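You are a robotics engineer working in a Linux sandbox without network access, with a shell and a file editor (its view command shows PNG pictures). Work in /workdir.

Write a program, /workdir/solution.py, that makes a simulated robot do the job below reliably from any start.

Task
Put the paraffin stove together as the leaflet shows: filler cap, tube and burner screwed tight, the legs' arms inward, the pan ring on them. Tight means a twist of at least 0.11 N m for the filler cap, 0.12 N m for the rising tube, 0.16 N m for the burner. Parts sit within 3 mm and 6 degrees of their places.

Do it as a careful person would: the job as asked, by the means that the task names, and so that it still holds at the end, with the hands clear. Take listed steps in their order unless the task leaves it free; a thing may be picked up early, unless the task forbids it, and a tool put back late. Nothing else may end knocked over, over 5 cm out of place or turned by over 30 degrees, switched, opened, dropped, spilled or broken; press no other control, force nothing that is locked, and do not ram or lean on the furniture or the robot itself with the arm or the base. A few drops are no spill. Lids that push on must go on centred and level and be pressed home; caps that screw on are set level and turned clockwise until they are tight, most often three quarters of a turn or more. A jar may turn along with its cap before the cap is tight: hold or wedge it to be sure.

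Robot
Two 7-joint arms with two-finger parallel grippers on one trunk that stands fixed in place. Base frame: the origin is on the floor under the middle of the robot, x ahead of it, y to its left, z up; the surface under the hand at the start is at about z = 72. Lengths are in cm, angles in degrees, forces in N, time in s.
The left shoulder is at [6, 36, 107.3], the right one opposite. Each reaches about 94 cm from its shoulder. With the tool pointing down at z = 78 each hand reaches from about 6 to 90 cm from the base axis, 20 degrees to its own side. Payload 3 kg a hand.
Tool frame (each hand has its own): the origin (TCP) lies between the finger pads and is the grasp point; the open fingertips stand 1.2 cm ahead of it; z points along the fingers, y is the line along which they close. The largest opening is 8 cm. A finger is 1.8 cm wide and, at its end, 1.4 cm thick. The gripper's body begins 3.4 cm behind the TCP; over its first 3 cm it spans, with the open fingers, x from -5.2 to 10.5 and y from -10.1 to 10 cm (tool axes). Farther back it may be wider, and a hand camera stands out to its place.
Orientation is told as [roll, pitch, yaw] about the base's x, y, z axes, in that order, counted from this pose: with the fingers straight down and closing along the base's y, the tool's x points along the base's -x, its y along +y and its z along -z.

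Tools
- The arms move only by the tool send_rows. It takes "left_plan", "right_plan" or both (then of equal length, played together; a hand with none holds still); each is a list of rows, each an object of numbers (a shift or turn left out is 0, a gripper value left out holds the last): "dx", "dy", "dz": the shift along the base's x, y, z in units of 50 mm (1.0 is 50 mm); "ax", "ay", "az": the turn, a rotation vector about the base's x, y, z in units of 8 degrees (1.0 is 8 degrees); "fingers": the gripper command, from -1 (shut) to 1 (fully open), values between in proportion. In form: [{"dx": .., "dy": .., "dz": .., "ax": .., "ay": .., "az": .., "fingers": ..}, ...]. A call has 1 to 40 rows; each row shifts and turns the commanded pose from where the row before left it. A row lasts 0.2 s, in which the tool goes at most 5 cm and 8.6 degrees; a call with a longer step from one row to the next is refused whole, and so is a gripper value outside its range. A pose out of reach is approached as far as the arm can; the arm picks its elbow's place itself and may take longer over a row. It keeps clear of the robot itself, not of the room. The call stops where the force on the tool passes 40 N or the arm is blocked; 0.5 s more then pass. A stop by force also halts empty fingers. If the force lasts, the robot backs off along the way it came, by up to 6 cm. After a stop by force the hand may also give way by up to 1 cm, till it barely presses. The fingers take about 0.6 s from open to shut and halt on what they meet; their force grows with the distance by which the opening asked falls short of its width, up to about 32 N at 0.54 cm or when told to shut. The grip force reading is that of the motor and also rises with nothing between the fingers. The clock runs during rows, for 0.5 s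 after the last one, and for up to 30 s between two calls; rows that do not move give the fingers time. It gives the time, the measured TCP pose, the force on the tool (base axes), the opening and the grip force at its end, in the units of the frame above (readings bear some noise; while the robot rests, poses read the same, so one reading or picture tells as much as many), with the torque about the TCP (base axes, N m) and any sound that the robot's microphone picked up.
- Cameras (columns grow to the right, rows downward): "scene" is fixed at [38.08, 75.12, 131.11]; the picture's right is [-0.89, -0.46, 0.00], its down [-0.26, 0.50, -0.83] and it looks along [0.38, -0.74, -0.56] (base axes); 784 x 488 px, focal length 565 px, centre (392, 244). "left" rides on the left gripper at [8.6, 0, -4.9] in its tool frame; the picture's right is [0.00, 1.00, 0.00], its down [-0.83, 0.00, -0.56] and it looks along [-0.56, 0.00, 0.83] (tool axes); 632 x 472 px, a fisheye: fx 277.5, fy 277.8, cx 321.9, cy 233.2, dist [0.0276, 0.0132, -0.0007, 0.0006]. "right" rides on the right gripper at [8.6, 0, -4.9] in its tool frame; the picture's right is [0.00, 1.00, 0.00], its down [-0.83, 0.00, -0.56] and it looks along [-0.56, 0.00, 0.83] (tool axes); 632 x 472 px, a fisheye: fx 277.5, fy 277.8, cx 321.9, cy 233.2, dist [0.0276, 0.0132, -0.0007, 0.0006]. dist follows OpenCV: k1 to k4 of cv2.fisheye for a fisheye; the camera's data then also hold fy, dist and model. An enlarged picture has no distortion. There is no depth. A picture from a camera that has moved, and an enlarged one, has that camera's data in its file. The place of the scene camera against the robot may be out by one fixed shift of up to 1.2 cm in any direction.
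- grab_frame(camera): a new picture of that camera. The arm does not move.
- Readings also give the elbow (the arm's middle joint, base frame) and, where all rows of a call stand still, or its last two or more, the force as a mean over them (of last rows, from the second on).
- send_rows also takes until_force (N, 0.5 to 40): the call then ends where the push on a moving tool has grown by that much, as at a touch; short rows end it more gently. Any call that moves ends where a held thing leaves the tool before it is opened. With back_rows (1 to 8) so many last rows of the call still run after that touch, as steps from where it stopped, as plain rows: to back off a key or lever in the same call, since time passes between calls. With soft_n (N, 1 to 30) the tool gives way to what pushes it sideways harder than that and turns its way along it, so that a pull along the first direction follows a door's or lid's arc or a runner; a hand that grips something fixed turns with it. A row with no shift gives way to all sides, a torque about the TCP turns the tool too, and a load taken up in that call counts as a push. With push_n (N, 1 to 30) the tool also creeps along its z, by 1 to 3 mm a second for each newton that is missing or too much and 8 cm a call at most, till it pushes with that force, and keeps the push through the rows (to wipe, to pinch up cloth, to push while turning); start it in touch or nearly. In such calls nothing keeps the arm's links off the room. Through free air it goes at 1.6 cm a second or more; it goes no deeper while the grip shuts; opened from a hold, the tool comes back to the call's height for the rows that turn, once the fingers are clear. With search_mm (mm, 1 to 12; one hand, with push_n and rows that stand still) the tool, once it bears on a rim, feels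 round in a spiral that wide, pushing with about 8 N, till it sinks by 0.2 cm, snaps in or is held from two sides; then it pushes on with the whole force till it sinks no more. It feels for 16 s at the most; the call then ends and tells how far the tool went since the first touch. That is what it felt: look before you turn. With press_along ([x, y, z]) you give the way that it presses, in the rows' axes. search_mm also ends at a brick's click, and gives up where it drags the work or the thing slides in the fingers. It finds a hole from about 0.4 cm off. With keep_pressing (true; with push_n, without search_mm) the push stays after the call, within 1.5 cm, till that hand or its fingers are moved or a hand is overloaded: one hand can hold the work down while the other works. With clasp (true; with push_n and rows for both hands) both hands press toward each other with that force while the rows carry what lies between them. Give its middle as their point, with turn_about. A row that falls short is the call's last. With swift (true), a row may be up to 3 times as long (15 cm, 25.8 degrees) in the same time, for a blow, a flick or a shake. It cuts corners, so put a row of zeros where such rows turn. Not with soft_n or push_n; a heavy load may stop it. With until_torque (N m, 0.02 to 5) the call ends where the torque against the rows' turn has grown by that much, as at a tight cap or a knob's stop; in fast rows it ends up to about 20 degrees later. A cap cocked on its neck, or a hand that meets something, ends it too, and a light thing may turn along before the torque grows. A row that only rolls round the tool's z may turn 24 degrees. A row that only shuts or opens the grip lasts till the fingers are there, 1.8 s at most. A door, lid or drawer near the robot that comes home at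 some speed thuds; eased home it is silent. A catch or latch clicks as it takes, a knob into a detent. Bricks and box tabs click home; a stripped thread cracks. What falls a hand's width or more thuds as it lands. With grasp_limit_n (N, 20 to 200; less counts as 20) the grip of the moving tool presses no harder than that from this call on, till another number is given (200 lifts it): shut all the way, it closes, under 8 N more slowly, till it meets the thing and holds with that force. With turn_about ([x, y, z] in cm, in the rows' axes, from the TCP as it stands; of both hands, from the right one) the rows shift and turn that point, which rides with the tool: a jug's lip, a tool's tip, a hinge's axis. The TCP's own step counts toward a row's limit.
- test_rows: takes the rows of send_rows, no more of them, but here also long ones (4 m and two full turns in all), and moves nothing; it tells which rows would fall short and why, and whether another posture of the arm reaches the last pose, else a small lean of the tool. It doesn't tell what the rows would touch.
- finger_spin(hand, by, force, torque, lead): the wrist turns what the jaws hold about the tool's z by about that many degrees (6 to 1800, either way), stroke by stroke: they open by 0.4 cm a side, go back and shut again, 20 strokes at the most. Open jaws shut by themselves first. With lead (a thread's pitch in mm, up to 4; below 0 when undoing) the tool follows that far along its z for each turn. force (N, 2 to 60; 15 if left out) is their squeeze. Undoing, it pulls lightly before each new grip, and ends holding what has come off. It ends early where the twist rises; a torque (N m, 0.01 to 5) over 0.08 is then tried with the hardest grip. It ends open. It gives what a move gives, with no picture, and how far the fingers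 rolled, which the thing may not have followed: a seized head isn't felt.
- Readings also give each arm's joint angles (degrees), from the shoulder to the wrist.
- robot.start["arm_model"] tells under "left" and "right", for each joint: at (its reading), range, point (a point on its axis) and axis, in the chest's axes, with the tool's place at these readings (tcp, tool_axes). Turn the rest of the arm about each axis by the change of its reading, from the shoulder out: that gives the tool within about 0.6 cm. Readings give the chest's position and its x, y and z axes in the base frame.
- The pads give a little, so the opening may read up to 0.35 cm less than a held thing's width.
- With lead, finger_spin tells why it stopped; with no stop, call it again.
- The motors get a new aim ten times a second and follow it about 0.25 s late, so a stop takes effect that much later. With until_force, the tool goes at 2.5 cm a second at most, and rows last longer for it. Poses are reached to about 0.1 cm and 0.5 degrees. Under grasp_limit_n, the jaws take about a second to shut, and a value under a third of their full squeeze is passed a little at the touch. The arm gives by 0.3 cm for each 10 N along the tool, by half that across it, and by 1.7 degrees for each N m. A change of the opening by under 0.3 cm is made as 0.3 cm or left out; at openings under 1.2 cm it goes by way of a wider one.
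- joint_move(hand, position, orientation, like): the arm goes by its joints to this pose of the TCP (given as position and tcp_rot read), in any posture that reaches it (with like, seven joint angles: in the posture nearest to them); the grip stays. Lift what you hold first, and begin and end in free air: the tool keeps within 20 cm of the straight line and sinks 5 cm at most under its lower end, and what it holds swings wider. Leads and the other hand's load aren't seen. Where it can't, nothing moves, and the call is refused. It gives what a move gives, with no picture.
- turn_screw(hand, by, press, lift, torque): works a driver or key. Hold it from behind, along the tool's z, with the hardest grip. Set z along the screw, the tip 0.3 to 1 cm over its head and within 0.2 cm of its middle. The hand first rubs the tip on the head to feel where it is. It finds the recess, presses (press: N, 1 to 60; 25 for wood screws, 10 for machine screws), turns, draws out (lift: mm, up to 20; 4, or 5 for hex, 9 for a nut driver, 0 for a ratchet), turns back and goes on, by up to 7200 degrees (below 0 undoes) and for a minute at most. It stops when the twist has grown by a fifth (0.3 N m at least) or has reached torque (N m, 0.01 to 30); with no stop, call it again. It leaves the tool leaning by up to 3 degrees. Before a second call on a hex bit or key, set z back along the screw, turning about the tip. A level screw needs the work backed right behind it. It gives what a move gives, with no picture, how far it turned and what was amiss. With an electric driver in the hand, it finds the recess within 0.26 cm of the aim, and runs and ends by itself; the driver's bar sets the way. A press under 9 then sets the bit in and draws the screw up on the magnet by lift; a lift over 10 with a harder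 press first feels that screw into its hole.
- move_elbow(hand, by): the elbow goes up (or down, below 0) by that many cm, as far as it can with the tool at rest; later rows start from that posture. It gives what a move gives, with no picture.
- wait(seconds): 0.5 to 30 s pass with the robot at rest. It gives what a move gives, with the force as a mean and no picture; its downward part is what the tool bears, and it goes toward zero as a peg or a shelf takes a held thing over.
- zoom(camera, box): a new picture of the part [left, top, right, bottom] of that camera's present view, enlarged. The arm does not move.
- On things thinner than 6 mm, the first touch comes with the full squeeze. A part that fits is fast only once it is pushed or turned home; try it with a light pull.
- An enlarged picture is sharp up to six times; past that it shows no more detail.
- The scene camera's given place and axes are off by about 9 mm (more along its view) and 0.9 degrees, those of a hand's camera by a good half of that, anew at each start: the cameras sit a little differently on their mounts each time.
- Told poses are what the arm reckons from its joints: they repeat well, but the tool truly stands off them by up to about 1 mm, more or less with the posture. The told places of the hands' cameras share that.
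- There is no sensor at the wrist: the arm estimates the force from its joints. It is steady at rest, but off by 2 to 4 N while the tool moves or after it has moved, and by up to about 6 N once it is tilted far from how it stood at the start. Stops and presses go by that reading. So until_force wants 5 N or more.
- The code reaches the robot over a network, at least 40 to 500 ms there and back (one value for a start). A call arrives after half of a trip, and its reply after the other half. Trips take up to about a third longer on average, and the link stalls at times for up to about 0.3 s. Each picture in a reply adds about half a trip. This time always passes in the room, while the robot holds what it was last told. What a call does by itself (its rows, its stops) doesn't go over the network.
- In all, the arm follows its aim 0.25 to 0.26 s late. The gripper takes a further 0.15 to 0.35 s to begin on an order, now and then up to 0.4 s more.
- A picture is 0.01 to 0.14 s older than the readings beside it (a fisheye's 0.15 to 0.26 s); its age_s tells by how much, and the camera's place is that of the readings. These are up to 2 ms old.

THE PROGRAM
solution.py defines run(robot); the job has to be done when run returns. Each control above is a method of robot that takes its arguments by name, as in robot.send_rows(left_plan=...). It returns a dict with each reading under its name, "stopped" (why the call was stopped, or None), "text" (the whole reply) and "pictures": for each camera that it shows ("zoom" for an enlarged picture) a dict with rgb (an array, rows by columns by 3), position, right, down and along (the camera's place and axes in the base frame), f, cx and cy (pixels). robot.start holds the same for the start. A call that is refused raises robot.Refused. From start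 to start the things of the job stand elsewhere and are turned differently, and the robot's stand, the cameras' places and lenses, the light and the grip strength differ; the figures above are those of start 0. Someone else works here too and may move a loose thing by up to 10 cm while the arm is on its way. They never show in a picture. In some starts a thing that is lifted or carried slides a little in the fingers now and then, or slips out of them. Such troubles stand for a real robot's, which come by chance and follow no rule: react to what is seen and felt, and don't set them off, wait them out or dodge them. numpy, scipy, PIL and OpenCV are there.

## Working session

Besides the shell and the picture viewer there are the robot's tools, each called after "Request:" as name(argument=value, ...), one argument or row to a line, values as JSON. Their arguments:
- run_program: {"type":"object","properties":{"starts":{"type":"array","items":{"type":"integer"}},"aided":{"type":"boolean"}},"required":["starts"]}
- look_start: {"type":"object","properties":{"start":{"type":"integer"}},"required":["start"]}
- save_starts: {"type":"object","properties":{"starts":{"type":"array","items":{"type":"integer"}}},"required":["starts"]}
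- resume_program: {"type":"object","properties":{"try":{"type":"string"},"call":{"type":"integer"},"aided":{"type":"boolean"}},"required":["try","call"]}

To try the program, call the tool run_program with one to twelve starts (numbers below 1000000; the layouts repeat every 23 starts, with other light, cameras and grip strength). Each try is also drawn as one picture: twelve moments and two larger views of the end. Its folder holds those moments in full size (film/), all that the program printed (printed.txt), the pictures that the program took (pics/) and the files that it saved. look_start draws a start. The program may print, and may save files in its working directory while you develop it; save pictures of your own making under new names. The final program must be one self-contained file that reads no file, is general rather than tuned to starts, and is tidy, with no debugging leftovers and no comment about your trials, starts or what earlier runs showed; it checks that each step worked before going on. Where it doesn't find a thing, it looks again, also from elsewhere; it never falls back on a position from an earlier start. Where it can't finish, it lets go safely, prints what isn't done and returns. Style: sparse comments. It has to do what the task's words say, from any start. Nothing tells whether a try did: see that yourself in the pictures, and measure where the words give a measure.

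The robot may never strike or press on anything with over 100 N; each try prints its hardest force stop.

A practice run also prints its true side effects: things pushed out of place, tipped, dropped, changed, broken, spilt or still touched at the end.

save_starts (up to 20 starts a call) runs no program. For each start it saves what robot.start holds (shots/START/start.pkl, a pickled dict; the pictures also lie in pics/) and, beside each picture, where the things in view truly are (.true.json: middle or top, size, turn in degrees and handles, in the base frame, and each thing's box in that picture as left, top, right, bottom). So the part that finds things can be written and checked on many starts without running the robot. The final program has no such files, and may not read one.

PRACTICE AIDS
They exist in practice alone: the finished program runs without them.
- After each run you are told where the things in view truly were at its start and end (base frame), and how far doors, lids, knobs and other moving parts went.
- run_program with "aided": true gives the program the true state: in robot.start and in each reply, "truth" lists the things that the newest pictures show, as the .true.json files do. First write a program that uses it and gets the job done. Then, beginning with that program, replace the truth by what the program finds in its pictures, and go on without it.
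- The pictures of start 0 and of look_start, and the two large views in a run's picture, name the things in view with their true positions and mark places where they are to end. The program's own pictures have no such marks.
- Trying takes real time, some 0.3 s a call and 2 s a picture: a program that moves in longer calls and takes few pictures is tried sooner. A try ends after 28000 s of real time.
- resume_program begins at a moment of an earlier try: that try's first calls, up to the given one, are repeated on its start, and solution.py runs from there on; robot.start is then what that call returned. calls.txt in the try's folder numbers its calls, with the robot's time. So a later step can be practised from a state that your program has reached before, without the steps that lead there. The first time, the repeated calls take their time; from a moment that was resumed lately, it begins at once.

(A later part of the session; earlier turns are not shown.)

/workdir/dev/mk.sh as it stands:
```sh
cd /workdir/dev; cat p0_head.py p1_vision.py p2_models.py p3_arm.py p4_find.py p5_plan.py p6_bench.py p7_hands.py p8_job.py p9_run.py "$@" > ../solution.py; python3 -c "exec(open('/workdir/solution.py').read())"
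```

Request:
resume_program(
  try="083_start234",
  call=264,
  aided=true,
)

```text
start 234: the program ran to its end; ended at 532 s after 200 calls; force stops 0; side effects: none; picture: runs/084_start234/film.png
truly, at the start (base frame, cm): stove tank middle [80.7, 6.8, 76.0], turned -88.0 degrees; stove leg middle [75.3, -6.1, 80.8], turned -83.0 degrees; stove leg middle [80.8, -5.4, 80.8], turned -83.0 degrees; stove leg middle [86.2, -4.8, 80.8], turned -83.0 degrees; pan ring middle [79.4, -20.3, 72.4], turned 94.0 degrees; spirit cup middle [87.0, 45.2, 72.6], turned 107.0 degrees; inner burner cap middle [79.9, 18.5, 72.6], turned 93.0 degrees; outer burner cap middle [74.6, 43.5, 72.9], turned 57.0 degrees; filler cap middle [68.6, 26.3, 72.7], turned -149.0 degrees; rising tube middle [74.0, 19.9, 73.1], turned -129.0 degrees; burner middle [78.8, 32.0, 74.0], turned 104.0 degrees; leg holder middle [81.2, -6.8, 73.8], turned -83.0 degrees
truly, at the end (base frame, cm): stove tank middle [74.4, 6.2, 76.0], turned -126.0 degrees; stove leg middle [75.3, -6.1, 80.8], turned -83.0 degrees; stove leg middle [80.8, -5.4, 80.8], turned -83.0 degrees; stove leg middle [86.2, -4.8, 80.8], turned -83.0 degrees; pan ring middle [79.4, -20.3, 72.4], turned 94.0 degrees; spirit cup middle [87.0, 45.2, 72.6], turned 107.0 degrees; outer burner cap middle [74.6, 43.5, 72.9], turned 57.0 degrees; filler cap middle [70.6, 9.7, 79.9], turned 144.0 degrees; rising tube middle [74.0, 19.9, 73.1], turned -129.0 degrees; burner middle [78.8, 32.0, 74.0], turned 104.0 degrees; leg holder middle [81.2, -6.8, 73.8], turned -83.0 degrees; leaflet middle [106.9, 11.8, 85.3], turned -98.0 degrees; sheave middle [66.5, -56.5, 72.8], turned -90.0 degrees
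open F0 mean -0.11 -7 -14 -16 -9 -8 -14 -11 -18 -4 7 -15 -22 -10 -15 -14 1 -19 -14 -9 -6
   [y-118 foot79.2 t0 r-91] [y-118 foot79.2 t0 r-91]
shut F21 mean 0.00 -11 -16 -6 -5 7 0 12 -12 -2 4 0 13 -1 -3 3 9 7 4 3 -5
   [y-118 foot79.2 t0 r-91] [y-123 foot79.2 t0 r-90]
shut F21 mean -0.01 -4 7 16 -3 4 0 -4 -16 -1 5 -7 2 14 9 -4 -11 -12 -13 1 6
   [y-123 foot79.2 t0 r-90] [y-127 foot79.2 t0 r-91]
open 0.05:STOP 4 | 0.08:ran 48 | 0.12:STOP 48 | 0.16:STOP 41 [y-127 foot79.2 t0 r-91]
shut 0.16:STOP 2 | 0.2:STOP 27 | 0.25:STOP 31 | 0.3:STOP 26 | 0.35:STOP 16 [y-126 foot79.2 t0 r-90]
```

Request:
resume_program(
  try="083_start234",
  call=559,
  aided=true,
)

```text
start 234: the program crashed; ended at 711 s after 2 calls; force stops 2, the hardest at 47 N; side effects: none; picture: runs/085_start234/film.png
truly, at the start (base frame, cm): stove tank middle [80.7, 6.8, 76.0], turned -88.0 degrees; stove leg middle [75.3, -6.1, 80.8], turned -83.0 degrees; stove leg middle [80.8, -5.4, 80.8], turned -83.0 degrees; stove leg middle [86.2, -4.8, 80.8], turned -83.0 degrees; pan ring middle [79.4, -20.3, 72.4], turned 94.0 degrees; spirit cup middle [87.0, 45.2, 72.6], turned 107.0 degrees; inner burner cap middle [79.9, 18.5, 72.6], turned 93.0 degrees; outer burner cap middle [74.6, 43.5, 72.9], turned 57.0 degrees; filler cap middle [68.6, 26.3, 72.7], turned -149.0 degrees; rising tube middle [74.0, 19.9, 73.1], turned -129.0 degrees; burner middle [78.8, 32.0, 74.0], turned 104.0 degrees; leg holder middle [81.2, -6.8, 73.8], turned -83.0 degrees
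truly, at the end (base frame, cm): stove tank middle [65.1, -4.5, 76.0], turned -91.0 degrees; stove leg middle [69.2, -17.4, 80.8], turned -64.0 degrees; stove leg middle [73.3, -15.2, 80.7], turned -64.0 degrees; stove leg middle [78.5, -13.4, 80.9], turned -63.0 degrees; pan ring middle [81.5, -23.2, 72.4], turned 96.0 degrees; spirit cup middle [87.0, 45.2, 72.6], turned 107.0 degrees; inner burner cap middle [79.9, 18.5, 72.6], turned 93.0 degrees; outer burner cap middle [74.6, 43.5, 72.9], turned 57.0 degrees; filler cap middle [60.0, -3.7, 79.9], turned 178.0 degrees; rising tube middle [72.1, 21.4, 73.1], turned 159.0 degrees; burner middle [78.8, 32.0, 74.0], turned 104.0 degrees; leg holder middle [74.4, -16.6, 73.8], turned -64.0 degrees; leaflet middle [106.9, 11.8, 85.3], turned -98.0 degrees; sheave middle [66.5, -56.5, 72.8], turned -90.0 degrees
no checkpoint
```

```bash
cd /workdir/dev; mkdir -p old/v59; cp p*.py old/v59/; sh mk.sh; awk 'length>120' p*.py; cat p9_run.py; sed -n 292,310p p8_job.py; grep -n -E "truth|pickle|open\(|builtins" ../solution.py; wc -l ../solution.py; md5sum ../solution.py
```

```text
def attempt(action, *arguments):
    """Runs one action; False if it went wrong."""
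    try:
        action(*arguments)
    except Exception as trouble:
        print(f"{type(trouble).__name__}: {trouble}")
        return False
    return True


def run(robot):
    job = Job(robot)
    attempt(job.calibrate)
    setbacks = steps = 0
    while job.undone() and setbacks < 16 and steps < 60 and job.searches < 5:
        before = len(job.undone())
        setbacks += not attempt(job.step)
        steps += 1
        if len(job.undone()) < before:
            setbacks = steps = job.searches = 0
    for action in (job.check_hold, job.put_aside, job.put_down_here, job.free_fingers):
        attempt(action)
    for arm in job.arms.values():
        attempt(job.park, arm)
    print("Not done: " + ", ".join(job.undone()) if job.undone() else "The stove is assembled.")

    def calibrate(self):
        for arm in self.arms.values():
            if arm.calibrate() < 0.7:
                self.park(arm)
                arm.calibrate()

    def put_aside(self):
        if self.held:
            self.held.base, self.held.tries = None, 1
            self.deliver()


2019 ../solution.py
280e457bfb85a1dd954a28929522d17b  ../solution.py
```

Request:
run_program(
  starts=[241,242,243,244,245,246],
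)

```text
start 241: the program ran to its end; ended at 1193 s after 872 calls; force stops 0; side effects: none; picture: runs/086_start241/film.png
truly, at the start (base frame, cm): stove tank middle [84.7, 7.6, 76.0], turned -77.0 degrees; stove leg middle [58.8, -4.3, 80.8], turned -86.0 degrees; stove leg middle [64.2, -3.9, 80.8], turned -86.0 degrees; stove leg middle [69.7, -3.5, 80.8], turned -86.0 degrees; pan ring middle [76.4, -28.1, 72.4], turned -39.0 degrees; spirit cup middle [62.9, 36.2, 72.6], turned 117.0 degrees; inner burner cap middle [61.4, 28.9, 72.6], turned -5.0 degrees; outer burner cap middle [76.0, 25.4, 72.9], turned -95.0 degrees; filler cap middle [64.9, 19.9, 72.7], turned -107.0 degrees; rising tube middle [81.3, 39.9, 73.1], turned 152.0 degrees; burner middle [69.5, 13.0, 74.0], turned -162.0 degrees; leg holder middle [64.6, -5.4, 73.8], turned -86.0 degrees
truly, at the end (base frame, cm): stove tank middle [63.3, 11.9, 76.0], turned 174.0 degrees; stove leg middle [63.4, 7.3, 82.0], turned -96.0 degrees; stove leg middle [69.1, 15.0, 82.0], turned 24.0 degrees; stove leg middle [59.7, 15.9, 82.0], turned 143.0 degrees; pan ring middle [63.9, 12.7, 89.6], turned -16.0 degrees; spirit cup middle [64.0, 12.7, 83.0], turned 70.0 degrees; inner burner cap middle [64.1, 12.6, 86.6], turned -4.0 degrees; outer burner cap middle [64.2, 12.6, 86.8], turned -110.0 degrees; filler cap middle [64.6, 16.9, 79.9], turned 134.0 degrees; rising tube middle [64.1, 12.6, 81.4], turned -139.0 degrees; burner middle [64.1, 12.6, 84.7], turned 144.0 degrees; sheave middle [61.5, -56.5, 72.8], turned -90.0 degrees
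Trouble: there is no way to fit the rising tube from here
Trouble: stopped in row 4 (right hand): the held thing left the tool; the commanded pose is now the measured one
Trouble: the pan ring slipped out of the fingers
The stove is assembled.

start 242: the program ran to its end; ended at 1328 s after 857 calls; force stops 0; side effects: none; picture: runs/086_start242/film.png
truly, at the start (base frame, cm): stove tank middle [73.6, -6.6, 76.0], turned -158.0 degrees; stove leg middle [70.9, -23.2, 80.8], turned -75.0 degrees; stove leg middle [76.3, -21.8, 80.8], turned -75.0 degrees; stove leg middle [81.6, -20.4, 80.8], turned -75.0 degrees; pan ring middle [83.9, -43.3, 72.4], turned -98.0 degrees; spirit cup middle [77.6, 6.8, 72.6], turned 169.0 degrees; inner burner cap middle [57.7, 17.8, 72.6], turned -94.0 degrees; outer burner cap middle [77.7, 21.1, 72.9], turned 163.0 degrees; filler cap middle [59.5, 27.3, 72.7], turned 68.0 degrees; rising tube middle [83.8, 16.6, 73.1], turned 61.0 degrees; burner middle [78.2, 29.2, 74.0], turned -16.0 degrees; leg holder middle [76.9, -23.1, 73.8], turned -75.0 degrees
truly, at the end (base frame, cm): stove tank middle [62.4, -2.7, 76.0], turned 92.0 degrees; stove leg middle [66.2, -8.0, 82.0], turned -58.0 degrees; stove leg middle [57.8, -3.5, 82.0], turned -178.0 degrees; stove leg middle [65.8, 1.6, 82.0], turned 62.0 degrees; pan ring middle [63.1, -3.2, 89.6], turned -82.0 degrees; spirit cup middle [63.3, -3.3, 83.0], turned 130.0 degrees; inner burner cap middle [63.3, -3.3, 86.6], turned -111.0 degrees; outer burner cap middle [63.3, -3.4, 86.8], turned 134.0 degrees; filler cap middle [67.6, -3.2, 79.9], turned -72.0 degrees; rising tube middle [63.3, -3.3, 81.4], turned -97.0 degrees; burner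 middle [63.3, -3.3, 84.7], turned -84.0 degrees
Trouble: stopped in row 10 (right hand): the held thing left the tool; the commanded pose is now the measured one
Trouble: the second leg slipped out of the fingers
The stove is assembled.

start 243: the program ran to its end; ended at 1146 s after 808 calls; force stops 0; side effects: none; picture: runs/086_start243/film.png
truly, at the start (base frame, cm): stove tank middle [81.1, 17.9, 76.0], turned -14.0 degrees; stove leg middle [72.5, -7.3, 80.8], turned -116.0 degrees; stove leg middle [77.4, -9.6, 80.8], turned -116.0 degrees; stove leg middle [82.4, -12.0, 80.8], turned -116.0 degrees; pan ring middle [86.5, -34.8, 72.4], turned -111.0 degrees; spirit cup middle [63.0, 7.6, 72.6], turned -56.0 degrees; inner burner cap middle [81.3, 32.6, 72.6], turned -154.0 degrees; outer burner cap middle [75.7, 34.8, 72.9], turned -148.0 degrees; filler cap middle [72.8, -22.0, 72.7], turned -56.0 degrees; rising tube middle [57.6, 16.2, 73.1], turned -158.0 degrees; burner middle [82.9, 40.9, 74.0], turned 81.0 degrees; leg holder middle [77.0, -11.1, 73.8], turned -116.0 degrees
truly, at the end (base frame, cm): stove tank middle [64.4, 2.7, 76.0], turned -111.0 degrees; stove leg middle [69.1, 1.7, 82.0], turned -21.0 degrees; stove leg middle [59.5, 0.1, 82.0], turned -141.0 degrees; stove leg middle [63.1, 9.2, 82.0], turned 99.0 degrees; pan ring middle [63.9, 3.6, 89.6], turned -94.0 degrees; spirit cup middle [63.8, 3.7, 83.0], turned -88.0 degrees; inner burner cap middle [63.9, 3.6, 86.6], turned -169.0 degrees; outer burner cap middle [63.8, 3.6, 86.8], turned -178.0 degrees; filler cap middle [59.9, 5.2, 79.9], turned -154.0 degrees; rising tube middle [63.9, 3.6, 81.4], turned 9.0 degrees; burner middle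 [63.9, 3.6, 84.7], turned -6.0 degrees
The stove is assembled.

start 244: the program ran to its end; ended at 1464 s after 922 calls; force stops 0; side effects: none; picture: runs/086_start244/film.png
truly, at the start (base frame, cm): stove tank middle [79.9, 11.9, 76.0], turned -12.0 degrees; stove leg middle [68.1, -10.6, 80.8], turned -80.0 degrees; stove leg middle [73.5, -9.6, 80.8], turned -80.0 degrees; stove leg middle [78.9, -8.6, 80.8], turned -80.0 degrees; pan ring middle [83.3, -25.4, 72.4], turned 16.0 degrees; spirit cup middle [64.9, 18.4, 72.6], turned -122.0 degrees; inner burner cap middle [82.3, 26.0, 72.6], turned 142.0 degrees; outer burner cap middle [72.9, 34.7, 72.9], turned 55.0 degrees; filler cap middle [72.5, 29.0, 72.7], turned -105.0 degrees; rising tube middle [69.0, -0.9, 73.1], turned 0.0 degrees; burner middle [89.9, 26.3, 74.0], turned -45.0 degrees; leg holder middle [74.0, -11.0, 73.8], turned -80.0 degrees
truly, at the end (base frame, cm): stove tank middle [77.6, 5.2, 76.0], turned -95.0 degrees; stove leg middle [73.4, 1.4, 82.0], turned -125.0 degrees; stove leg middle [74.5, 11.1, 82.0], turned 115.0 degrees; stove leg middle [82.4, 5.4, 82.0], turned -5.0 degrees; pan ring middle [76.7, 5.9, 89.6], turned 60.0 degrees; spirit cup middle [76.7, 5.9, 83.0], turned -168.0 degrees; inner burner cap middle [76.7, 5.9, 86.6], turned 127.0 degrees; outer burner cap middle [76.7, 5.9, 86.8], turned 40.0 degrees; filler cap middle [72.5, 6.3, 79.9], turned 161.0 degrees; rising tube middle [76.8, 5.9, 81.4], turned 72.0 degrees; burner middle [76.8, 5.9, 84.7], turned -106.0 degrees
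Trouble: there is no way to fit the rising tube from here
Trouble: there is no way to fit the rising tube from here
Trouble: there is no way to fit the rising tube from here
Trouble: there is no way to fit the rising tube from here
The stove is assembled.

start 245: the program ran to its end; ended at 1375 s after 813 calls; force stops 0; side effects: none; picture: runs/086_start245/film.png
truly, at the start (base frame, cm): stove tank middle [74.6, -0.1, 76.0], turned 95.0 degrees; stove leg middle [68.6, -14.3, 80.8], turned -81.0 degrees; stove leg middle [74.0, -13.4, 80.8], turned -81.0 degrees; stove leg middle [79.5, -12.5, 80.8], turned -81.0 degrees; pan ring middle [85.4, -27.6, 72.4], turned 5.0 degrees; spirit cup middle [67.7, 34.6, 72.6], turned 141.0 degrees; inner burner cap middle [80.7, 11.5, 72.6], turned -128.0 degrees; outer burner cap middle [73.2, 19.9, 72.9], turned 55.0 degrees; filler cap middle [60.7, 21.8, 72.7], turned -97.0 degrees; rising tube middle [62.3, 7.0, 73.1], turned -157.0 degrees; burner middle [62.9, -4.2, 74.0], turned 176.0 degrees; leg holder middle [74.5, -14.8, 73.8], turned -81.0 degrees
truly, at the end (base frame, cm): stove tank middle [73.7, 2.5, 76.0], turned 2.0 degrees; stove leg middle [68.3, -1.3, 82.0], turned -148.0 degrees; stove leg middle [78.0, -1.1, 82.0], turned -28.0 degrees; stove leg middle [73.0, 7.1, 82.0], turned 92.0 degrees; pan ring middle [73.0, 1.6, 89.6], turned 21.0 degrees; spirit cup middle [73.1, 1.6, 83.0], turned 95.0 degrees; inner burner cap middle [73.2, 1.7, 86.6], turned -98.0 degrees; outer burner cap middle [73.3, 1.7, 86.8], turned 50.0 degrees; filler cap middle [73.3, -2.7, 79.9], turned 95.0 degrees; rising tube middle [73.1, 1.6, 81.4], turned -178.0 degrees; burner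 middle [73.1, 1.6, 84.7], turned 150.0 degrees
Trouble: the right hand fell short
Trouble: the right hand fell short
Trouble: the right hand fell short
Trouble: the right hand fell short
Trouble: the right hand fell short
Trouble: the right hand fell short
Trouble: the right hand fell short
The stove is assembled.

start 246: the program ran to its end; ended at 1010 s after 714 calls; force stops 0; side effects: none; picture: runs/086_start246/film.png
truly, at the start (base frame, cm): stove tank middle [77.1, -0.6, 76.0], turned 36.0 degrees; stove leg middle [67.7, -15.5, 80.8], turned -90.0 degrees; stove leg middle [73.2, -15.5, 80.8], turned -90.0 degrees; stove leg middle [78.7, -15.5, 80.8], turned -90.0 degrees; pan ring middle [70.7, -34.2, 72.4], turned 161.0 degrees; spirit cup middle [81.5, 25.8, 72.6], turned -169.0 degrees; inner burner cap middle [69.0, 21.4, 72.6], turned -41.0 degrees; outer burner cap middle [63.8, 14.3, 72.9], turned -97.0 degrees; filler cap middle [58.1, 14.4, 72.7], turned -90.0 degrees; rising tube middle [77.4, 43.1, 73.1], turned -146.0 degrees; burner middle [86.8, 36.1, 74.0], turned -60.0 degrees; leg holder middle [73.5, -17.0, 73.8], turned -90.0 degrees
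truly, at the end (base frame, cm): stove tank middle [70.4, -0.2, 76.0], turned -42.0 degrees; stove leg middle [71.2, -5.7, 82.0], turned -72.0 degrees; stove leg middle [64.0, 0.9, 82.0], turned 168.0 degrees; stove leg middle [73.2, 3.6, 82.0], turned 48.0 degrees; pan ring middle [69.5, -0.4, 89.6], turned -170.0 degrees; spirit cup middle [69.4, -0.3, 83.0], turned 143.0 degrees; inner burner cap middle [69.3, -0.4, 86.6], turned -56.0 degrees; outer burner cap middle [69.3, -0.4, 86.8], turned -97.0 degrees; filler cap middle [66.5, -3.5, 79.9], turned -168.0 degrees; rising tube middle [69.4, -0.4, 81.4], turned 112.0 degrees; burner middle [69.4, -0.4, 84.7], turned -118.0 degrees
The stove is assembled.
```

```bash
cd /workdir/runs; ls 086_start245; grep -n -i -E "short|stopped" 086_start245/calls.txt | head; awk '{print $2,$4}' 086_start245/calls.txt | awk 'NR>1{if($1-p>9) printf "%d:%s(%.0f)%s ",NR,$1,$1-p,$2} {p=$1}'; echo; cd ../dev; grep -n "fell short" p*.py | cut -c1-160; cat ck.py | head -30
```

```text
calls.txt
film
film.png
pics
printed.txt
solution.py

p3_arm.py:75:                return stopped or f"the {self.side} hand fell short"
p6_bench.py:203:            raise Trouble(stopped or f"the {arm.side} hand fell short")
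import json,glob,time,sys,pickle
for f in sorted(glob.glob('/workdir/dev/p[0-9]_*.py')): exec(open(f).read())
np.set_printoptions(precision=2,suppress=True,linewidth=170)
class A:
    def __init__(s,side): s.side=side
    def can_reach(s,*a): return True
def load(run,t):
    f=min(glob.glob(f'/workdir/runs/{run}/ck_*.pkl'),key=lambda f:abs(float(f.split('ck_')[1][:-4])-t))
    d=pickle.load(open(f,'rb')); j=Job.__new__(Job); j.__dict__.update(d); j.held=None; j.arms={k:A(k) for k in SHOULDERS}
    j.reaches=lambda *a: True
    return j
def desc(p): return f"{p.side[0]} c{p.cost:.1f} w{p.width} {angle((p.start@p.grip)[:3,2],-EZ):.0f}/{angle((p.goal@p.grip)[:3,2],-EZ):.0f}>{p.goal[0,3]:.0f},{p.goal[1,3]:.0f},{p.goal[2,3]:.0f}" if p else 'NONE'
def where(j): print(' '.join(f"{n.split()[0][:4]}({apply(T,middle(n))[0]:.0f},{apply(T,middle(n))[1]:.0f}"+(f",y{heading(T[:3,0]):.0f}" if n in('holder','tank') else f",a{heading(T[:3,2]):.0f}" if abs(T[2,2])<.5 else '')+')' for n,T in j.loose.items()))
```

View /workdir/runs/086_start245/film.png

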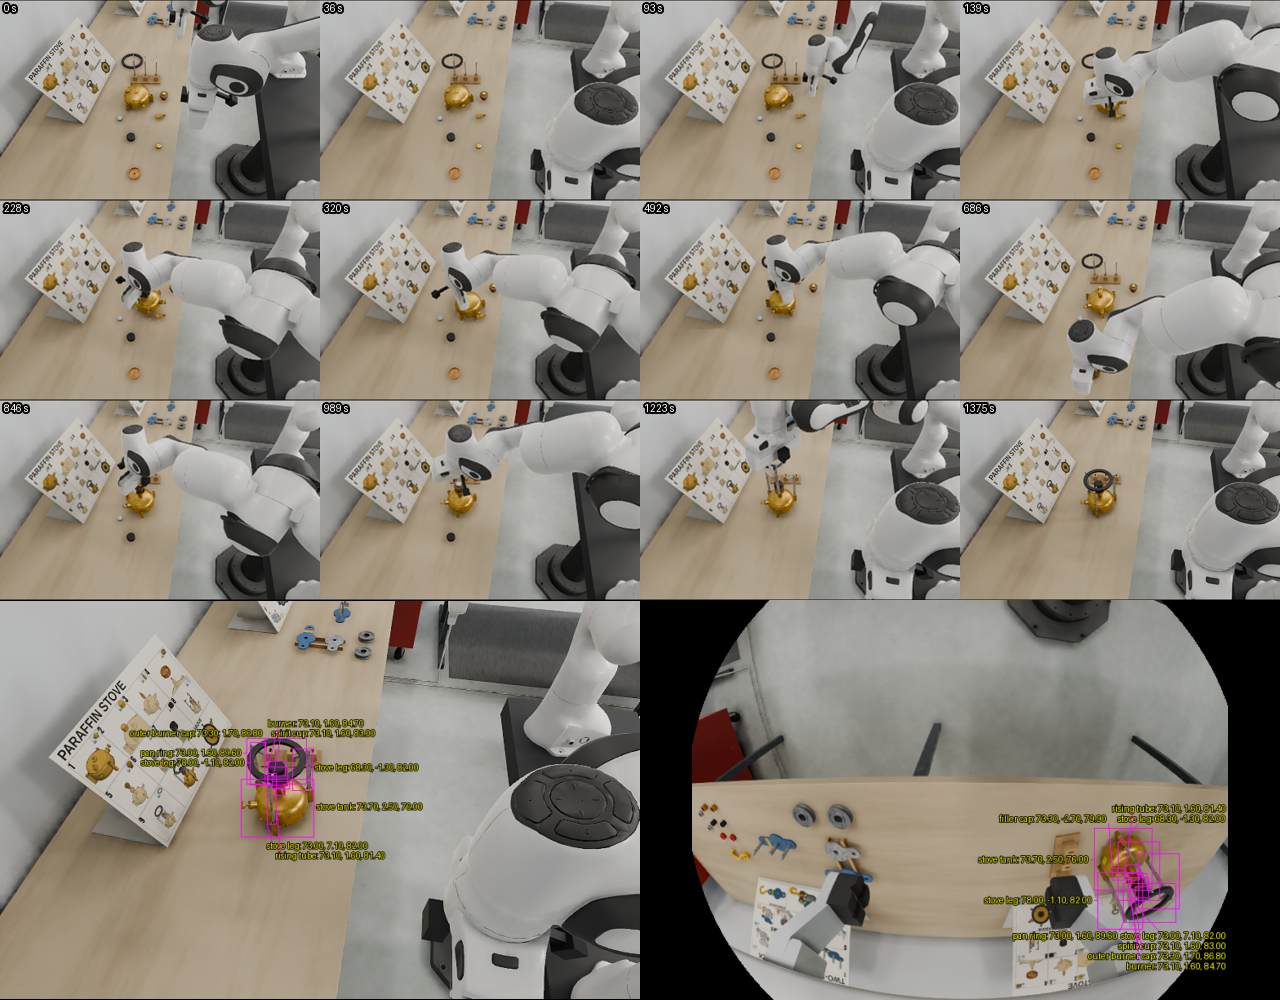

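```bash
cd /workdir/runs; awk '$2>1040{printf "%s:%s%s ",$1,$2,($4=="send_rows"?"":substr($4,1,2))}' 086_start245/calls.txt | fold -w 200; echo; ls 086_start245/pics | tail -60 | tr '\n' ' '; cd ../dev; sed -n 150,260p p6_bench.py
```

```text
632:1041.5 633:1041.8te 634:1042.8 635:1046.4 636:1046.7zo 637:1049.1 638:1049.4zo 639:1049.9zo 640:1052.3 641:1054.5 642:1055.5 643:1056.5 644:1057.5 645:1059.4 646:1062.2 647:1062.4zo 648:1062.9te 6
49:1063.9 650:1067.0 651:1067.3zo 652:1067.8zo 653:1068.2zo 654:1075.4 655:1076.4 656:1077.4 657:1078.3 658:1085.1 659:1086.8 660:1088.4 661:1088.7zo 662:1089.1zo 663:1090.1te 664:1092.0 665:1095.0 66
6:1095.2zo 667:1098.4 668:1099.4 669:1099.7zo 670:1100.1zo 671:1102.5 672:1104.6 673:1105.6 674:1106.6 675:1107.7 676:1109.6 677:1112.4 678:1112.7zo 679:1113.2te 680:1114.2 681:1116.6 682:1116.9zo 683
:1117.4zo 684:1117.8zo 685:1125.5 686:1126.5 687:1133.3 688:1135.1 689:1136.6 690:1136.9zo 691:1137.3zo 692:1138.3te 693:1140.1 694:1142.9 695:1143.2zo 696:1145.8 697:1146.1zo 698:1146.5zo 699:1148.9 
700:1151.1 701:1152.1 702:1153.1 703:1154.1 704:1156.0 705:1158.8 706:1159.1zo 707:1159.6te 708:1161.8 709:1166.2 710:1171.2 711:1171.4zo 712:1172.0te 713:1177.7 714:1182.7 715:1183.1zo 716:1183.6te 7
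17:1188.9 718:1194.3 719:1194.5zo 720:1195.1te 721:1199.9 722:1201.1 723:1205.9 724:1206.2zo 725:1206.8te 726:1212.1 727:1217.1 728:1217.4zo 729:1217.9te 730:1223.0 731:1223.9 732:1229.0 733:1229.3zo 
734:1229.8te 735:1235.1 736:1240.1 737:1240.4zo 738:1241.0te 739:1242.2 740:1249.2 741:1250.3 742:1250.6zo 743:1251.2zo 744:1251.6zo 745:1253.7 746:1254.7 747:1255.7 748:1256.7 749:1263.9 750:1265.2 7
51:1266.9 752:1267.1zo 753:1267.6zo 754:1268.7te 755:1270.8 756:1276.9 757:1277.2zo 758:1280.3 759:1281.3 760:1281.6zo 761:1282.0zo 762:1284.3 763:1286.5 764:1287.6 765:1288.6 766:1289.6 767:1291.5 76
8:1294.0 769:1294.3zo 770:1294.8te 771:1296.9 772:1300.1 773:1300.4zo 774:1300.9zo 775:1301.4zo 776:1309.4 777:1310.4 778:1311.4 779:1312.4 780:1319.2 781:1320.5 782:1322.2 783:1322.4zo 784:1322.9zo 7
85:1324.0te 786:1325.8 787:1329.2 788:1329.4zo 789:1333.6 790:1340.2 791:1340.5zo 792:1342.5 793:1344.7 794:1345.7 795:1347.1 796:1349.7 797:1350.0zo 798:1350.5te 799:1352.7 800:1356.0 801:1356.3zo 80
2:1356.7zo 803:1357.4zo 804:1359.2 805:1360.2 806:1361.2 807:1362.2 808:1365.2 809:1366.9 810:1368.5 811:1368.8zo 812:1370.8 813:1375.1 
755_zoom.json 755_zoom.png 764_zoom.json 764_zoom.png 769_zoom.json 769_zoom.png 773_zoom.json 773_zoom.png 777_zoom.json 777_zoom.png 782_zoom.json 782_zoom.png 786_zoom.json 786_zoom.png 792_zoom.json 792_zoom.png 796_zoom.json 796_zoom.png 801_zoom.json 801_zoom.png 802_zoom.json 802_zoom.png 803_zoom.json 803_zoom.png 811_zoom.json 811_zoom.png 812_zoom.json 812_zoom.png 816_zoom.json 816_zoom.png 819_zoom.json 819_zoom.png 820_zoom.json 820_zoom.png 829_zoom.json 829_zoom.png 833_zoom.json 833_zoom.png 834_zoom.json 834_zoom.png 835_zoom.json 835_zoom.png 843_zoom.json 843_zoom.png 844_zoom.json 844_zoom.png 848_zoom.json 848_zoom.png 851_zoom.json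 851_zoom.png 857_zoom.json 857_zoom.png 862_zoom.json 862_zoom.png 863_zoom.json 863_zoom.png 864_zoom.json 864_zoom.png 872_zoom.json 872_zoom.png 
    def margin(self):
        """For each cell of the grid, how far it lies inside the usable part of the table."""
        labels, _ = ndimage.label(ndimage.binary_opening(self.bare, iterations=3))
        top = np.argwhere(labels == np.bincount(labels[labels > 0]).argmax())
        inside = cv2.fillConvexPoly(np.zeros(labels.shape, np.uint8), cv2.convexHull(np.int32(top[:, ::-1])), 1) > 0
        return ndimage.distance_transform_edt(inside & self.region()) * CELL

    # moving about

    def way(self, arm, goal, opening, lowest):
        """Two corners that take the hand up, across and down to the goal, as low as is safe."""
        room, boxes, start = self.room(), hand_boxes(opening), arm.aim
        base = max(start[2, 3], goal[2, 3], lowest)
        for level in base + np.arange(0, 25, 1.5):
            A, B = (shifted(T, EZ * (level - T[2, 3])) for T in (start, goal))
            if all(self.passes(room, arm, T, boxes) for T in arm.between(A, B, 1.5, 10)):
                return A, B
        raise Trouble("there is no clear way")

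    def passes(self, room, arm, T, boxes):
        if min(gaps.min() for gaps in room.gaps(arm.side, T, boxes)) < 0.9:
            return False
        if not self.held or self.held.arm is not arm:
            return True
        load = apply(T @ self.held.H, MESHES[self.held.name].cloud[::3])
        return load[:, 2].min() > TABLE + 0.9 and room.tree.query(load, distance_upper_bound=1.0)[0].min() > 0.9

    def park(self, arm):
        if norm(arm.aim[:3, 3] - PARKED[arm.side][:3, 3]) > 2:
            self.move(arm, PARKED[arm.side], 8, TABLE + 24)

    def make_room(self, arm):
        self.park(next(other for other in self.arms.values() if other is not arm))

    def reaches(self, arm, *targets):
        self.make_room(arm)
        return arm.can_reach(*targets)

    def travel(self, arm, goal, opening=None, lowest=0.0):
        self.make_room(arm)
        self.move(arm, goal, opening, lowest)

    def move(self, arm, goal, opening, lowest):
        arm.restore_elbow()
        A, B = self.way(arm, goal, max(arm.opening, opening or 0), lowest)
        stopped = arm.go(A, step=2.5) if norm(A - arm.aim) > 0.1 else None
        C = shifted(goal, EZ * (np.clip(TABLE + 21, goal[2, 3], B[2, 3]) - goal[2, 3]))
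        stopped = stopped or arm.go(B, C, opening=opening, step=3)
        stopped = stopped or (arm.go(goal, step=1.5, until_force=15) if C[2, 3] > goal[2, 3] + 0.01 else None)
        off = inv(goal) @ arm.T
        if stopped or norm(off[:3, 3]) > 0.8 or norm(rotvec(off)) > 3:
            self.lost_at.append(arm.T[:2, 3])
            raise Trouble(stopped or f"the {arm.side} hand fell short")

    # looking

    def face(self, arm, point, distance, elevation, azimuth):
        """Turns the hand's camera on a point, from lower down if the arm can't reach. False if that fails, too."""
        outlooks = [view_pose(point, distance, lower, azimuth) for lower in range(elevation, 40, -3)]
        outlooks = [T for T in outlooks if wrist(arm.side, T[:3, 3], T[:3, 2])[0] < 69]
        if outlooks:
            self.travel(arm, outlooks[0], None if self.held else 8, TABLE + 24)
        return bool(outlooks)

    def inspect(self, arm, name, T, spread, search=0.6):
        """Looks closely at a thing near the pose T; returns its pose and how well that matches."""
        blockers = self.blockers(arm, name)
        if name in LEGS and T[2, 2] > 0.95:
            return fit_standing_leg(T, [arm.look(apply(T, LEG_TOP), 3.8), arm.look(apply(T, (0, 0, 4.5)), 3)], blockers)
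        view = arm.look(apply(T, middle(name)), extent(name) + 0.4 + search)
        return fit(MESHES[name], T, [view], spread, blockers, search)

    def survey(self, wanted=THINGS):
        """Looks where things were lost, then all over the table from ever new places. True if all were found."""
        def absent():
            return [name for name in self.missing() if name in wanted]

        self.recent.clear()
        for place in self.lost_at[-3:]:
            for elevation, azimuth in ((77, 0), (62, 35), (62, -35)):
                if absent():
                    self.scan(place, elevation, azimuth)
        self.lost_at.clear()
        for _ in OUTLOOKS:
            if not absent():
                break
            for x, y, elevation, azimuth in OUTLOOKS[self.rounds % len(OUTLOOKS)]:
                if absent() or not self.rounds:
                    self.scan((x, y), elevation, azimuth)
            self.rounds += 1
            self.upset.update(absent())
        return not absent()

    def scan(self, place, elevation=74, azimuth=0, arm=None):
        """Checks the known things in a wide picture and looks for the others. Tells whether anything has changed."""
        point = np.array([*np.clip(place, (66, -40), (80, 44)), TABLE])
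        arm = self.held.arm if self.held else arm or self.arms["left" if point[1] > -2 else "right"]
        if not self.face(arm, point, 42, elevation, azimuth):
            return False
        seen, before = Overview(arm.look(point, 26), np.concatenate(self.blockers(arm, None, False))), dict(self.loose)
        self.bare |= seen.bare_table()
        if self.leaflet[0] < 0.6:
            self.leaflet = max(self.leaflet, seen.leaflet_foot(), key=first)
        seen.cover(self.poses())
        for name, T in before.items():
            on_table = apply(T, MESHES[name].V)[:, 2].min() < TABLE + 0.5 and name != self.propped
            if name in self.loose and on_table and seen.share_seen(name, T) > (0.5 if name == "tank" else 0.7):
                rating, _, there = seen.refit(name, T)
                if rating < 0.22 or norm(apply(there, middle(name)) - apply(T, middle(name))) > 0.45:
                    self.forget(name)
```

```bash
cd /workdir/dev; sed -n 1,260p p7_hands.py
```

```text
# ---------------------------------------------------------------- taking and placing

ENTRY = {"filler cap": 0.45, "rising tube": 0.5, "spirit cup": 1.3, "burner": 0.5, "inner cap": 0.8, "outer cap": 1.3,
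         "pan ring": 0.8, **dict.fromkeys(LEGS, 3.0)}
RECEIVER = {"spirit cup": "rising tube", "burner": "rising tube", "inner cap": "burner", "outer cap": "burner"}
NUDGES = ((0, 0), (0, 0), (0.16, 0), (-0.16, 0), (0, 0.14), (0, -0.14))


class Held:
    """A thing in a hand. H is its pose in the tool's frame; base is what it goes on, or None for the table."""

    def __init__(self, arm, name, T, goal=None, base=None):
        self.arm, self.name, self.H, self.width = arm, name, inv(arm.T) @ T, arm.opening
        self.goal, self.base, self.tries, self.lifted = goal, base, 0, False

    @property
    def T(self):
        return self.arm.T @ self.H


def slips(name, H, up):
    """Poses into which a thing may have slid or sagged from the pose H in the fingers."""
    if name == "pan ring":
        pivot = min(apply(H, MESHES[name].cloud), key=norm)
        return [turned(H, pivot, unit(np.cross(up, H[:3, 3])) * sag + EY * turn)
                for sag in range(-3, 19, 3) for turn in (0, 6, -6, 12, -12)]
    drops = (0, 0.6, 1.2, 1.8) if name in LEGS else (0, 0.5)
    turns = (0, 5, -5, 12, -12) if name in LEGS else (0, 7, -7, 15, -15, 25, -25)
    return [turned(shifted(H, -up * drop), np.zeros(3), EY * turn) for drop in drops for turn in turns]


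def fit_held_leg(H, views, blockers):
    """Fits a leg in the fingers. Its foot is taken to be the first clear edge on the way down its middle."""
    mesh, view = MESHES[LEGS[0]], views[0]
    H = fit(mesh.near(LEG_TOP, 13), H, views, (0.03, 0.08, 0.03, 1.5, 0.1, 1), blockers)[0]
    H = max((fit(mesh.near(LEG_TOP, 3), H @ pose(EZ * up), views[1:], (0.3, 0.02, 0.3, 0, 1, 0), blockers, search)
             for up, search in ((0, 0), (0, 0.4), (0.35, 0), (-0.35, 0))), key=second)[0]
    x, y, _ = apply(inv(H), view.eye)
    face = np.array([0.5 * np.sign(x), 0, 0] if abs(x) > abs(y) else [0, 0.2 * np.sign(y), 0])
    line = apply(H, face + np.outer(np.arange(4, -4, -0.02), EZ))
    colour = view.sample(view.project(line[:, None] + np.outer((-0.07, 0, 0.07), EY))).mean(1)
    colour = np.log(colour + 8)
    colour = ndimage.gaussian_filter1d(colour - 0.7 * colour.mean(1, keepdims=True), 1, axis=0)
    slope = norm(colour[4:] - colour[:-4], axis=1)
    ends = np.flatnonzero((slope > 0.11) & (slope == ndimage.maximum_filter1d(slope, 9)))
    if len(ends):
        foot, ray = apply(H, face), unit(line[ends[0] + 2] - view.eye)
        seen = view.eye + np.outer(np.arange(5, 35, 0.01), ray)
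        H = swung(H, np.zeros(3), foot, seen[abs(norm(seen, axis=1) - norm(foot)).argmin()])
    return fit(mesh, H, views, (0.03, 0.05, 0.03, 1, 0.1, 1), blockers)


class Hands(Bench):
    def __init__(self, robot):
        super().__init__(robot)
        self.tried_picks = []

    def choose(self, name, goals, tilts=TILTS):
        def cost(plan):
            return plan.cost + 2 * sum(norm(plan.start @ plan.grip - pick) < 0.8 for pick in self.tried_picks)

        return self.first_reachable(sorted(plans(name, self.loose[name], goals, self.room(name), tilts), key=cost))

    def first_reachable(self, options):
        for plan in options[:14]:
            arm, pick, place = self.arms[plan.side], plan.start @ plan.grip, plan.goal @ plan.grip
            level = max(pick[2, 3], place[2, 3]) + 5
            if self.reaches(arm, shifted(pick, -BACK_OFF * pick[:3, 2]), pick,
                            *(shifted(T, EZ * (level - T[2, 3])) for T in (pick, place)), place):
                return plan
        return None

    def take(self, name, plan, base=None):
        """Grips the thing as planned; False if anything turns out to have been moved."""
        arm, pick = self.arms[plan.side], plan.start @ plan.grip
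        if self.scan(apply(plan.start, middle(name))[:2], arm=arm) or self.missing():
            return False
        self.tried_picks.append(pick)
        self.travel(arm, shifted(pick, -BACK_OFF * pick[:3, 2]), min(plan.width + 1.6, 8), TABLE + 22)
        T, score = self.locate(arm, name, self.loose[name], pick[:3, 3])
        T = min(spins(name, T) + skews(name, T), key=lambda S: norm(rotvec(inv(S) @ plan.start)))
        if score < SURE[name] or norm(apply(T, plan.grip[:3, 3]) - pick[:3, 3]) > 1.0:
            self.forget(name)
            return False
        self.loose[name] = T
        pick = T @ raised(name, plan.grip, T)
        stopped = (arm.go(shifted(pick, -2.5 * pick[:3, 2]), step=1.5, until_force=12)
                   or arm.go(pick, step=0.4, until_force=10))
        if stopped and norm(arm.T[:3, 3] - pick[:3, 3]) > 0.25:
            self.withdraw(arm)
            self.forget(name)
            raise Trouble(f"the fingers met something beside the {name}")
        if not stopped:
            arm.settle(pick)
        if name in LEGS and T[2, 2] < 0.5:
            arm.go(shifted(arm.aim, -0.4 * EZ), step=0.1, until_force=6)
            arm.go(shifted(arm.aim, 0.05 * EZ))
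        arm.grip(0, grasp_limit_n=200)
        if not -0.4 < arm.opening - plan.width < 0.25:
            self.release(arm)
            self.forget(name)
            raise Trouble(f"the fingers missed the {name}")
        self.tried_picks.clear()
        self.held = Held(arm, name, T, plan.goal, base)
        self.held.H[1, 3] -= apply(self.held.H, plan.grip[:3, 3])[1]
        if name != "tank":
            del self.loose[name]
        return True

    def locate(self, arm, name, T, spot):
        """The exact pose of a loose thing, seen from just above the spot where it is to be gripped."""
        if name == "tank":
            view = arm.look((spot + T[:3, 3]) / 2 + EZ, 7)
            return fit(MESHES[name], T, [view], (0.3, 0.3, 0.06, 0, 0, 2), self.blockers(arm, name), 0.5)
        if name in LEGS and T[2, 2] < 0.95:
            return fit(MESHES[name], T, [arm.look(spot, 7)], (0.3, 0.3, 0.04, 0, 0, 2), self.blockers(arm, name), 0.5)
        tilt = 0 if abs(T[2, 2]) > 0.999 else 3
        return self.inspect(arm, name, T, (0.4, 0.4, 0.06, tilt, tilt, 6 if tilt or name in SCREWED[:2] else 0))

    def withdraw(self, arm):
        arm.go(shifted(arm.aim, -BACK_OFF * arm.aim[:3, 2]), step=1.5)

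    def release(self, arm):
        arm.grip(min(arm.opening + LET_GO, 8))
        if self.held and self.held.arm is arm:
            self.held = None
        self.withdraw(arm)

    def free_fingers(self):
        """Opens a hand that was left gripping something that it isn't carrying."""
        for arm in self.arms.values():
            if arm.opening > 0.2 and arm.squeeze > 10 and not (self.held and self.held.arm is arm):
                self.release(arm)

    def check_hold(self):
        held = self.held
        if held and (held.arm.opening < held.width - min(0.7, held.width / 2) or held.arm.squeeze < 5):
            self.held = None
            self.lose(held.name, held.T)
            raise Trouble(f"the {held.name} slipped out of the fingers")

    def measure(self):
        """Sees how the held thing sits in the fingers."""
        self.check_hold()
        held, arm, name = self.held, self.held.arm, self.held.name
        mesh, to_tool = MESHES[name], inv(arm.T)
        blockers = [apply(to_tool, faces) for faces in self.blockers(arm, name)]

        def views(*balls):
            return [View(arm.look(apply(held.T, point), radius).picture, arm.mount) for point, radius in balls]

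        def refit(H, spread, search):
            return fit_held_leg(H, seen, blockers) if name in LEGS else fit(mesh, H, seen, spread, blockers, search)

        seen = views(((0, 0, 1.5), 3.5), (LEG_TOP, 3.8)) if name in LEGS else views((middle(name), extent(name) + 0.8))
        H, score = refit(held.H, (0.15, 0.08, 0.12, 1, 2, 1), 0.3)
        if score < (0.88 if name in LEGS else 0.78):
            H, score = max([(H, score + 0.02)] + [refit(S, (0.3, 0.1, 0.3, 3, 4, 3), 0.5 * (name != "pan ring"))
                                                  for S in slips(name, held.H, to_tool[:3, 2])], key=second)
        if score < SURE[name]:
            held.tries += len(NUDGES) // 2
            raise Trouble(f"the {name} can't be made out in the fingers")
        held.H = H

    def sight(self, arm, goal, base, part=None):
        """Looks at the spot that takes a part; returns the goal as it is seen now, or None if its base has gone."""
        for name, radius in ((part or base, 3.2), (base, 9)):
            T, spot = self.poses()[name], goal[:3, 3] + EZ * (2.3 if goal[2, 3] < TABLE + 4 else -0.5)
            if radius > 5:
                spot = apply(T, middle(name))
            found, score = fit(MESHES[name].near(apply(inv(T), spot), radius + 0.5), T, [arm.look(spot, radius + 0.5)],
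                               (0.3, 0.3, 0.06, 0, 0, 0.3 if radius < 5 else 1.5), self.blockers(arm, name), 0.45)
            if score > (0.55 if radius < 5 else 0.45):
                change = found @ inv(T)
                self.loose[base] = change @ self.loose[base]
                return change @ goal
        self.forget(base)
        return None

    def lift(self):
        """Raises the gripped thing. A leg is first set upright, so that it doesn't jam in its slot."""
        held, arm, T = self.held, self.held.arm, self.held.T
        start, height, slot = arm.aim, 4 if held.name == "pan ring" else 1.5, None
        if held.name in LEGS and T[2, 2] > 0.95:
            slot = next((S for S in self.free_slots() if norm((S - T)[:3, 3]) < 1), None)
            pivot = apply(T, (0, 0, 1.3))
            start, height = swung(start, pivot, pivot + T[:3, 2], pivot + EZ), 3.6
        stopped = arm.go(start, shifted(start, EZ * height), step=0.5)
        if stopped or (slot is not None and self.sight(arm, slot, "holder") is None):
            self.check_hold()
            arm.go(start, step=0.2, until_force=6)
            self.release(arm)
            self.lose(held.name, held.T)
            raise Trouble(f"the {held.name} didn't come away cleanly")
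        held.lifted = True
        if held.name == "pan ring":
            self.measure()

    def carry(self, goal, height):
        self.travel(self.held.arm, shifted(goal, EZ * height) @ inv(self.held.H))

    def lower(self, goal):
        """Lowers the held thing straight onto the goal; returns by how much it stays above it."""
        held, arm, gap = self.held, self.held.arm, np.inf
        for limit in (6, 8, 10):
            stopped = arm.go(shifted(arm.aim, -EZ * (held.T[2, 3] - goal[2, 3] + 0.15)), step=0.12, until_force=limit)
            self.check_hold()
            before, gap = gap, held.T[2, 3] - goal[2, 3]
            if not stopped or gap < 0.1 or gap > before - 0.05:
                break
        return gap

    def suitable(self, goals):
        """The pose, of those that are as good as the goals, that suits the present grip best."""
        held, room = self.held, self.room()
        arm, boxes, rated = held.arm, hand_boxes(held.width + LET_GO, BACK_OFF), []
        for goal in goals:
            if held.name not in LEGS and abs(goal[2, 2]) > 0.99:
                choices = spins(held.name, aligned(held.name, goal, held.T))
            else:
                choices = spins(held.name, goal)
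            for S in choices:
                tool = shifted(S, EZ * 0.15) @ inv(held.H)
                change = norm(rotvec(inv(held.goal) @ S)) / 30 + norm((held.goal - S)[:3, 3]) / 5
                rated.append((room.cost(arm.side, tool, boxes) + change, S, tool))
        for cost, S, tool in sorted(rated, key=first)[:6]:
            if cost < np.inf and arm.can_reach(shifted(tool, EZ * 5), tool):
                return S
        return None

    def set_down(self, goal):
        name, arm = self.held.name, self.held.arm
        self.carry(goal, 1.2)
        self.measure()
        goal = aligned(name, goal, self.held.T)
        arm.go(shifted(goal, EZ * 0.5) @ inv(self.held.H), step=0.5, turn=4)
        self.lower(goal)
        T = pose((*self.held.T[:2, 3], goal[2, 3]), goal[:3, :3])
        self.release(arm)
        self.loose[name], score = self.locate(arm, name, T, T[:3, 3])
        if score < SURE[name]:
            self.forget(name)

    def insert(self, goal):
        held, arm, name, base = self.held, self.held.arm, self.held.name, self.held.base
        self.carry(goal, ENTRY[name] + 1.5)
        goal = self.sight(arm, goal, base, RECEIVER.get(name))
        if goal is None:
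            raise Trouble(f"the {base} isn't where it was")
        planned = goal @ inv(held.H)
        self.measure()
        goal = aligned(name, goal, held.T)
        if norm(rotvec(inv(planned) @ goal @ inv(held.H))) > 8:
            raise Trouble(f"the {name} has turned in the fingers")
        across = unit(arm.T[:3, 1] * (1, 1, 0))
        nudge = np.array(NUDGES[(held.tries - 1) % len(NUDGES)]) @ [np.cross(across, EZ), across]
        above = shifted(goal, nudge + EZ * (ENTRY[name] + 0.4)) @ inv(held.H)
        arm.go(shifted(above, EZ * 0.6), above, step=0.4, turn=3)
        arm.settle(above)
        gap = self.lower(goal)
```

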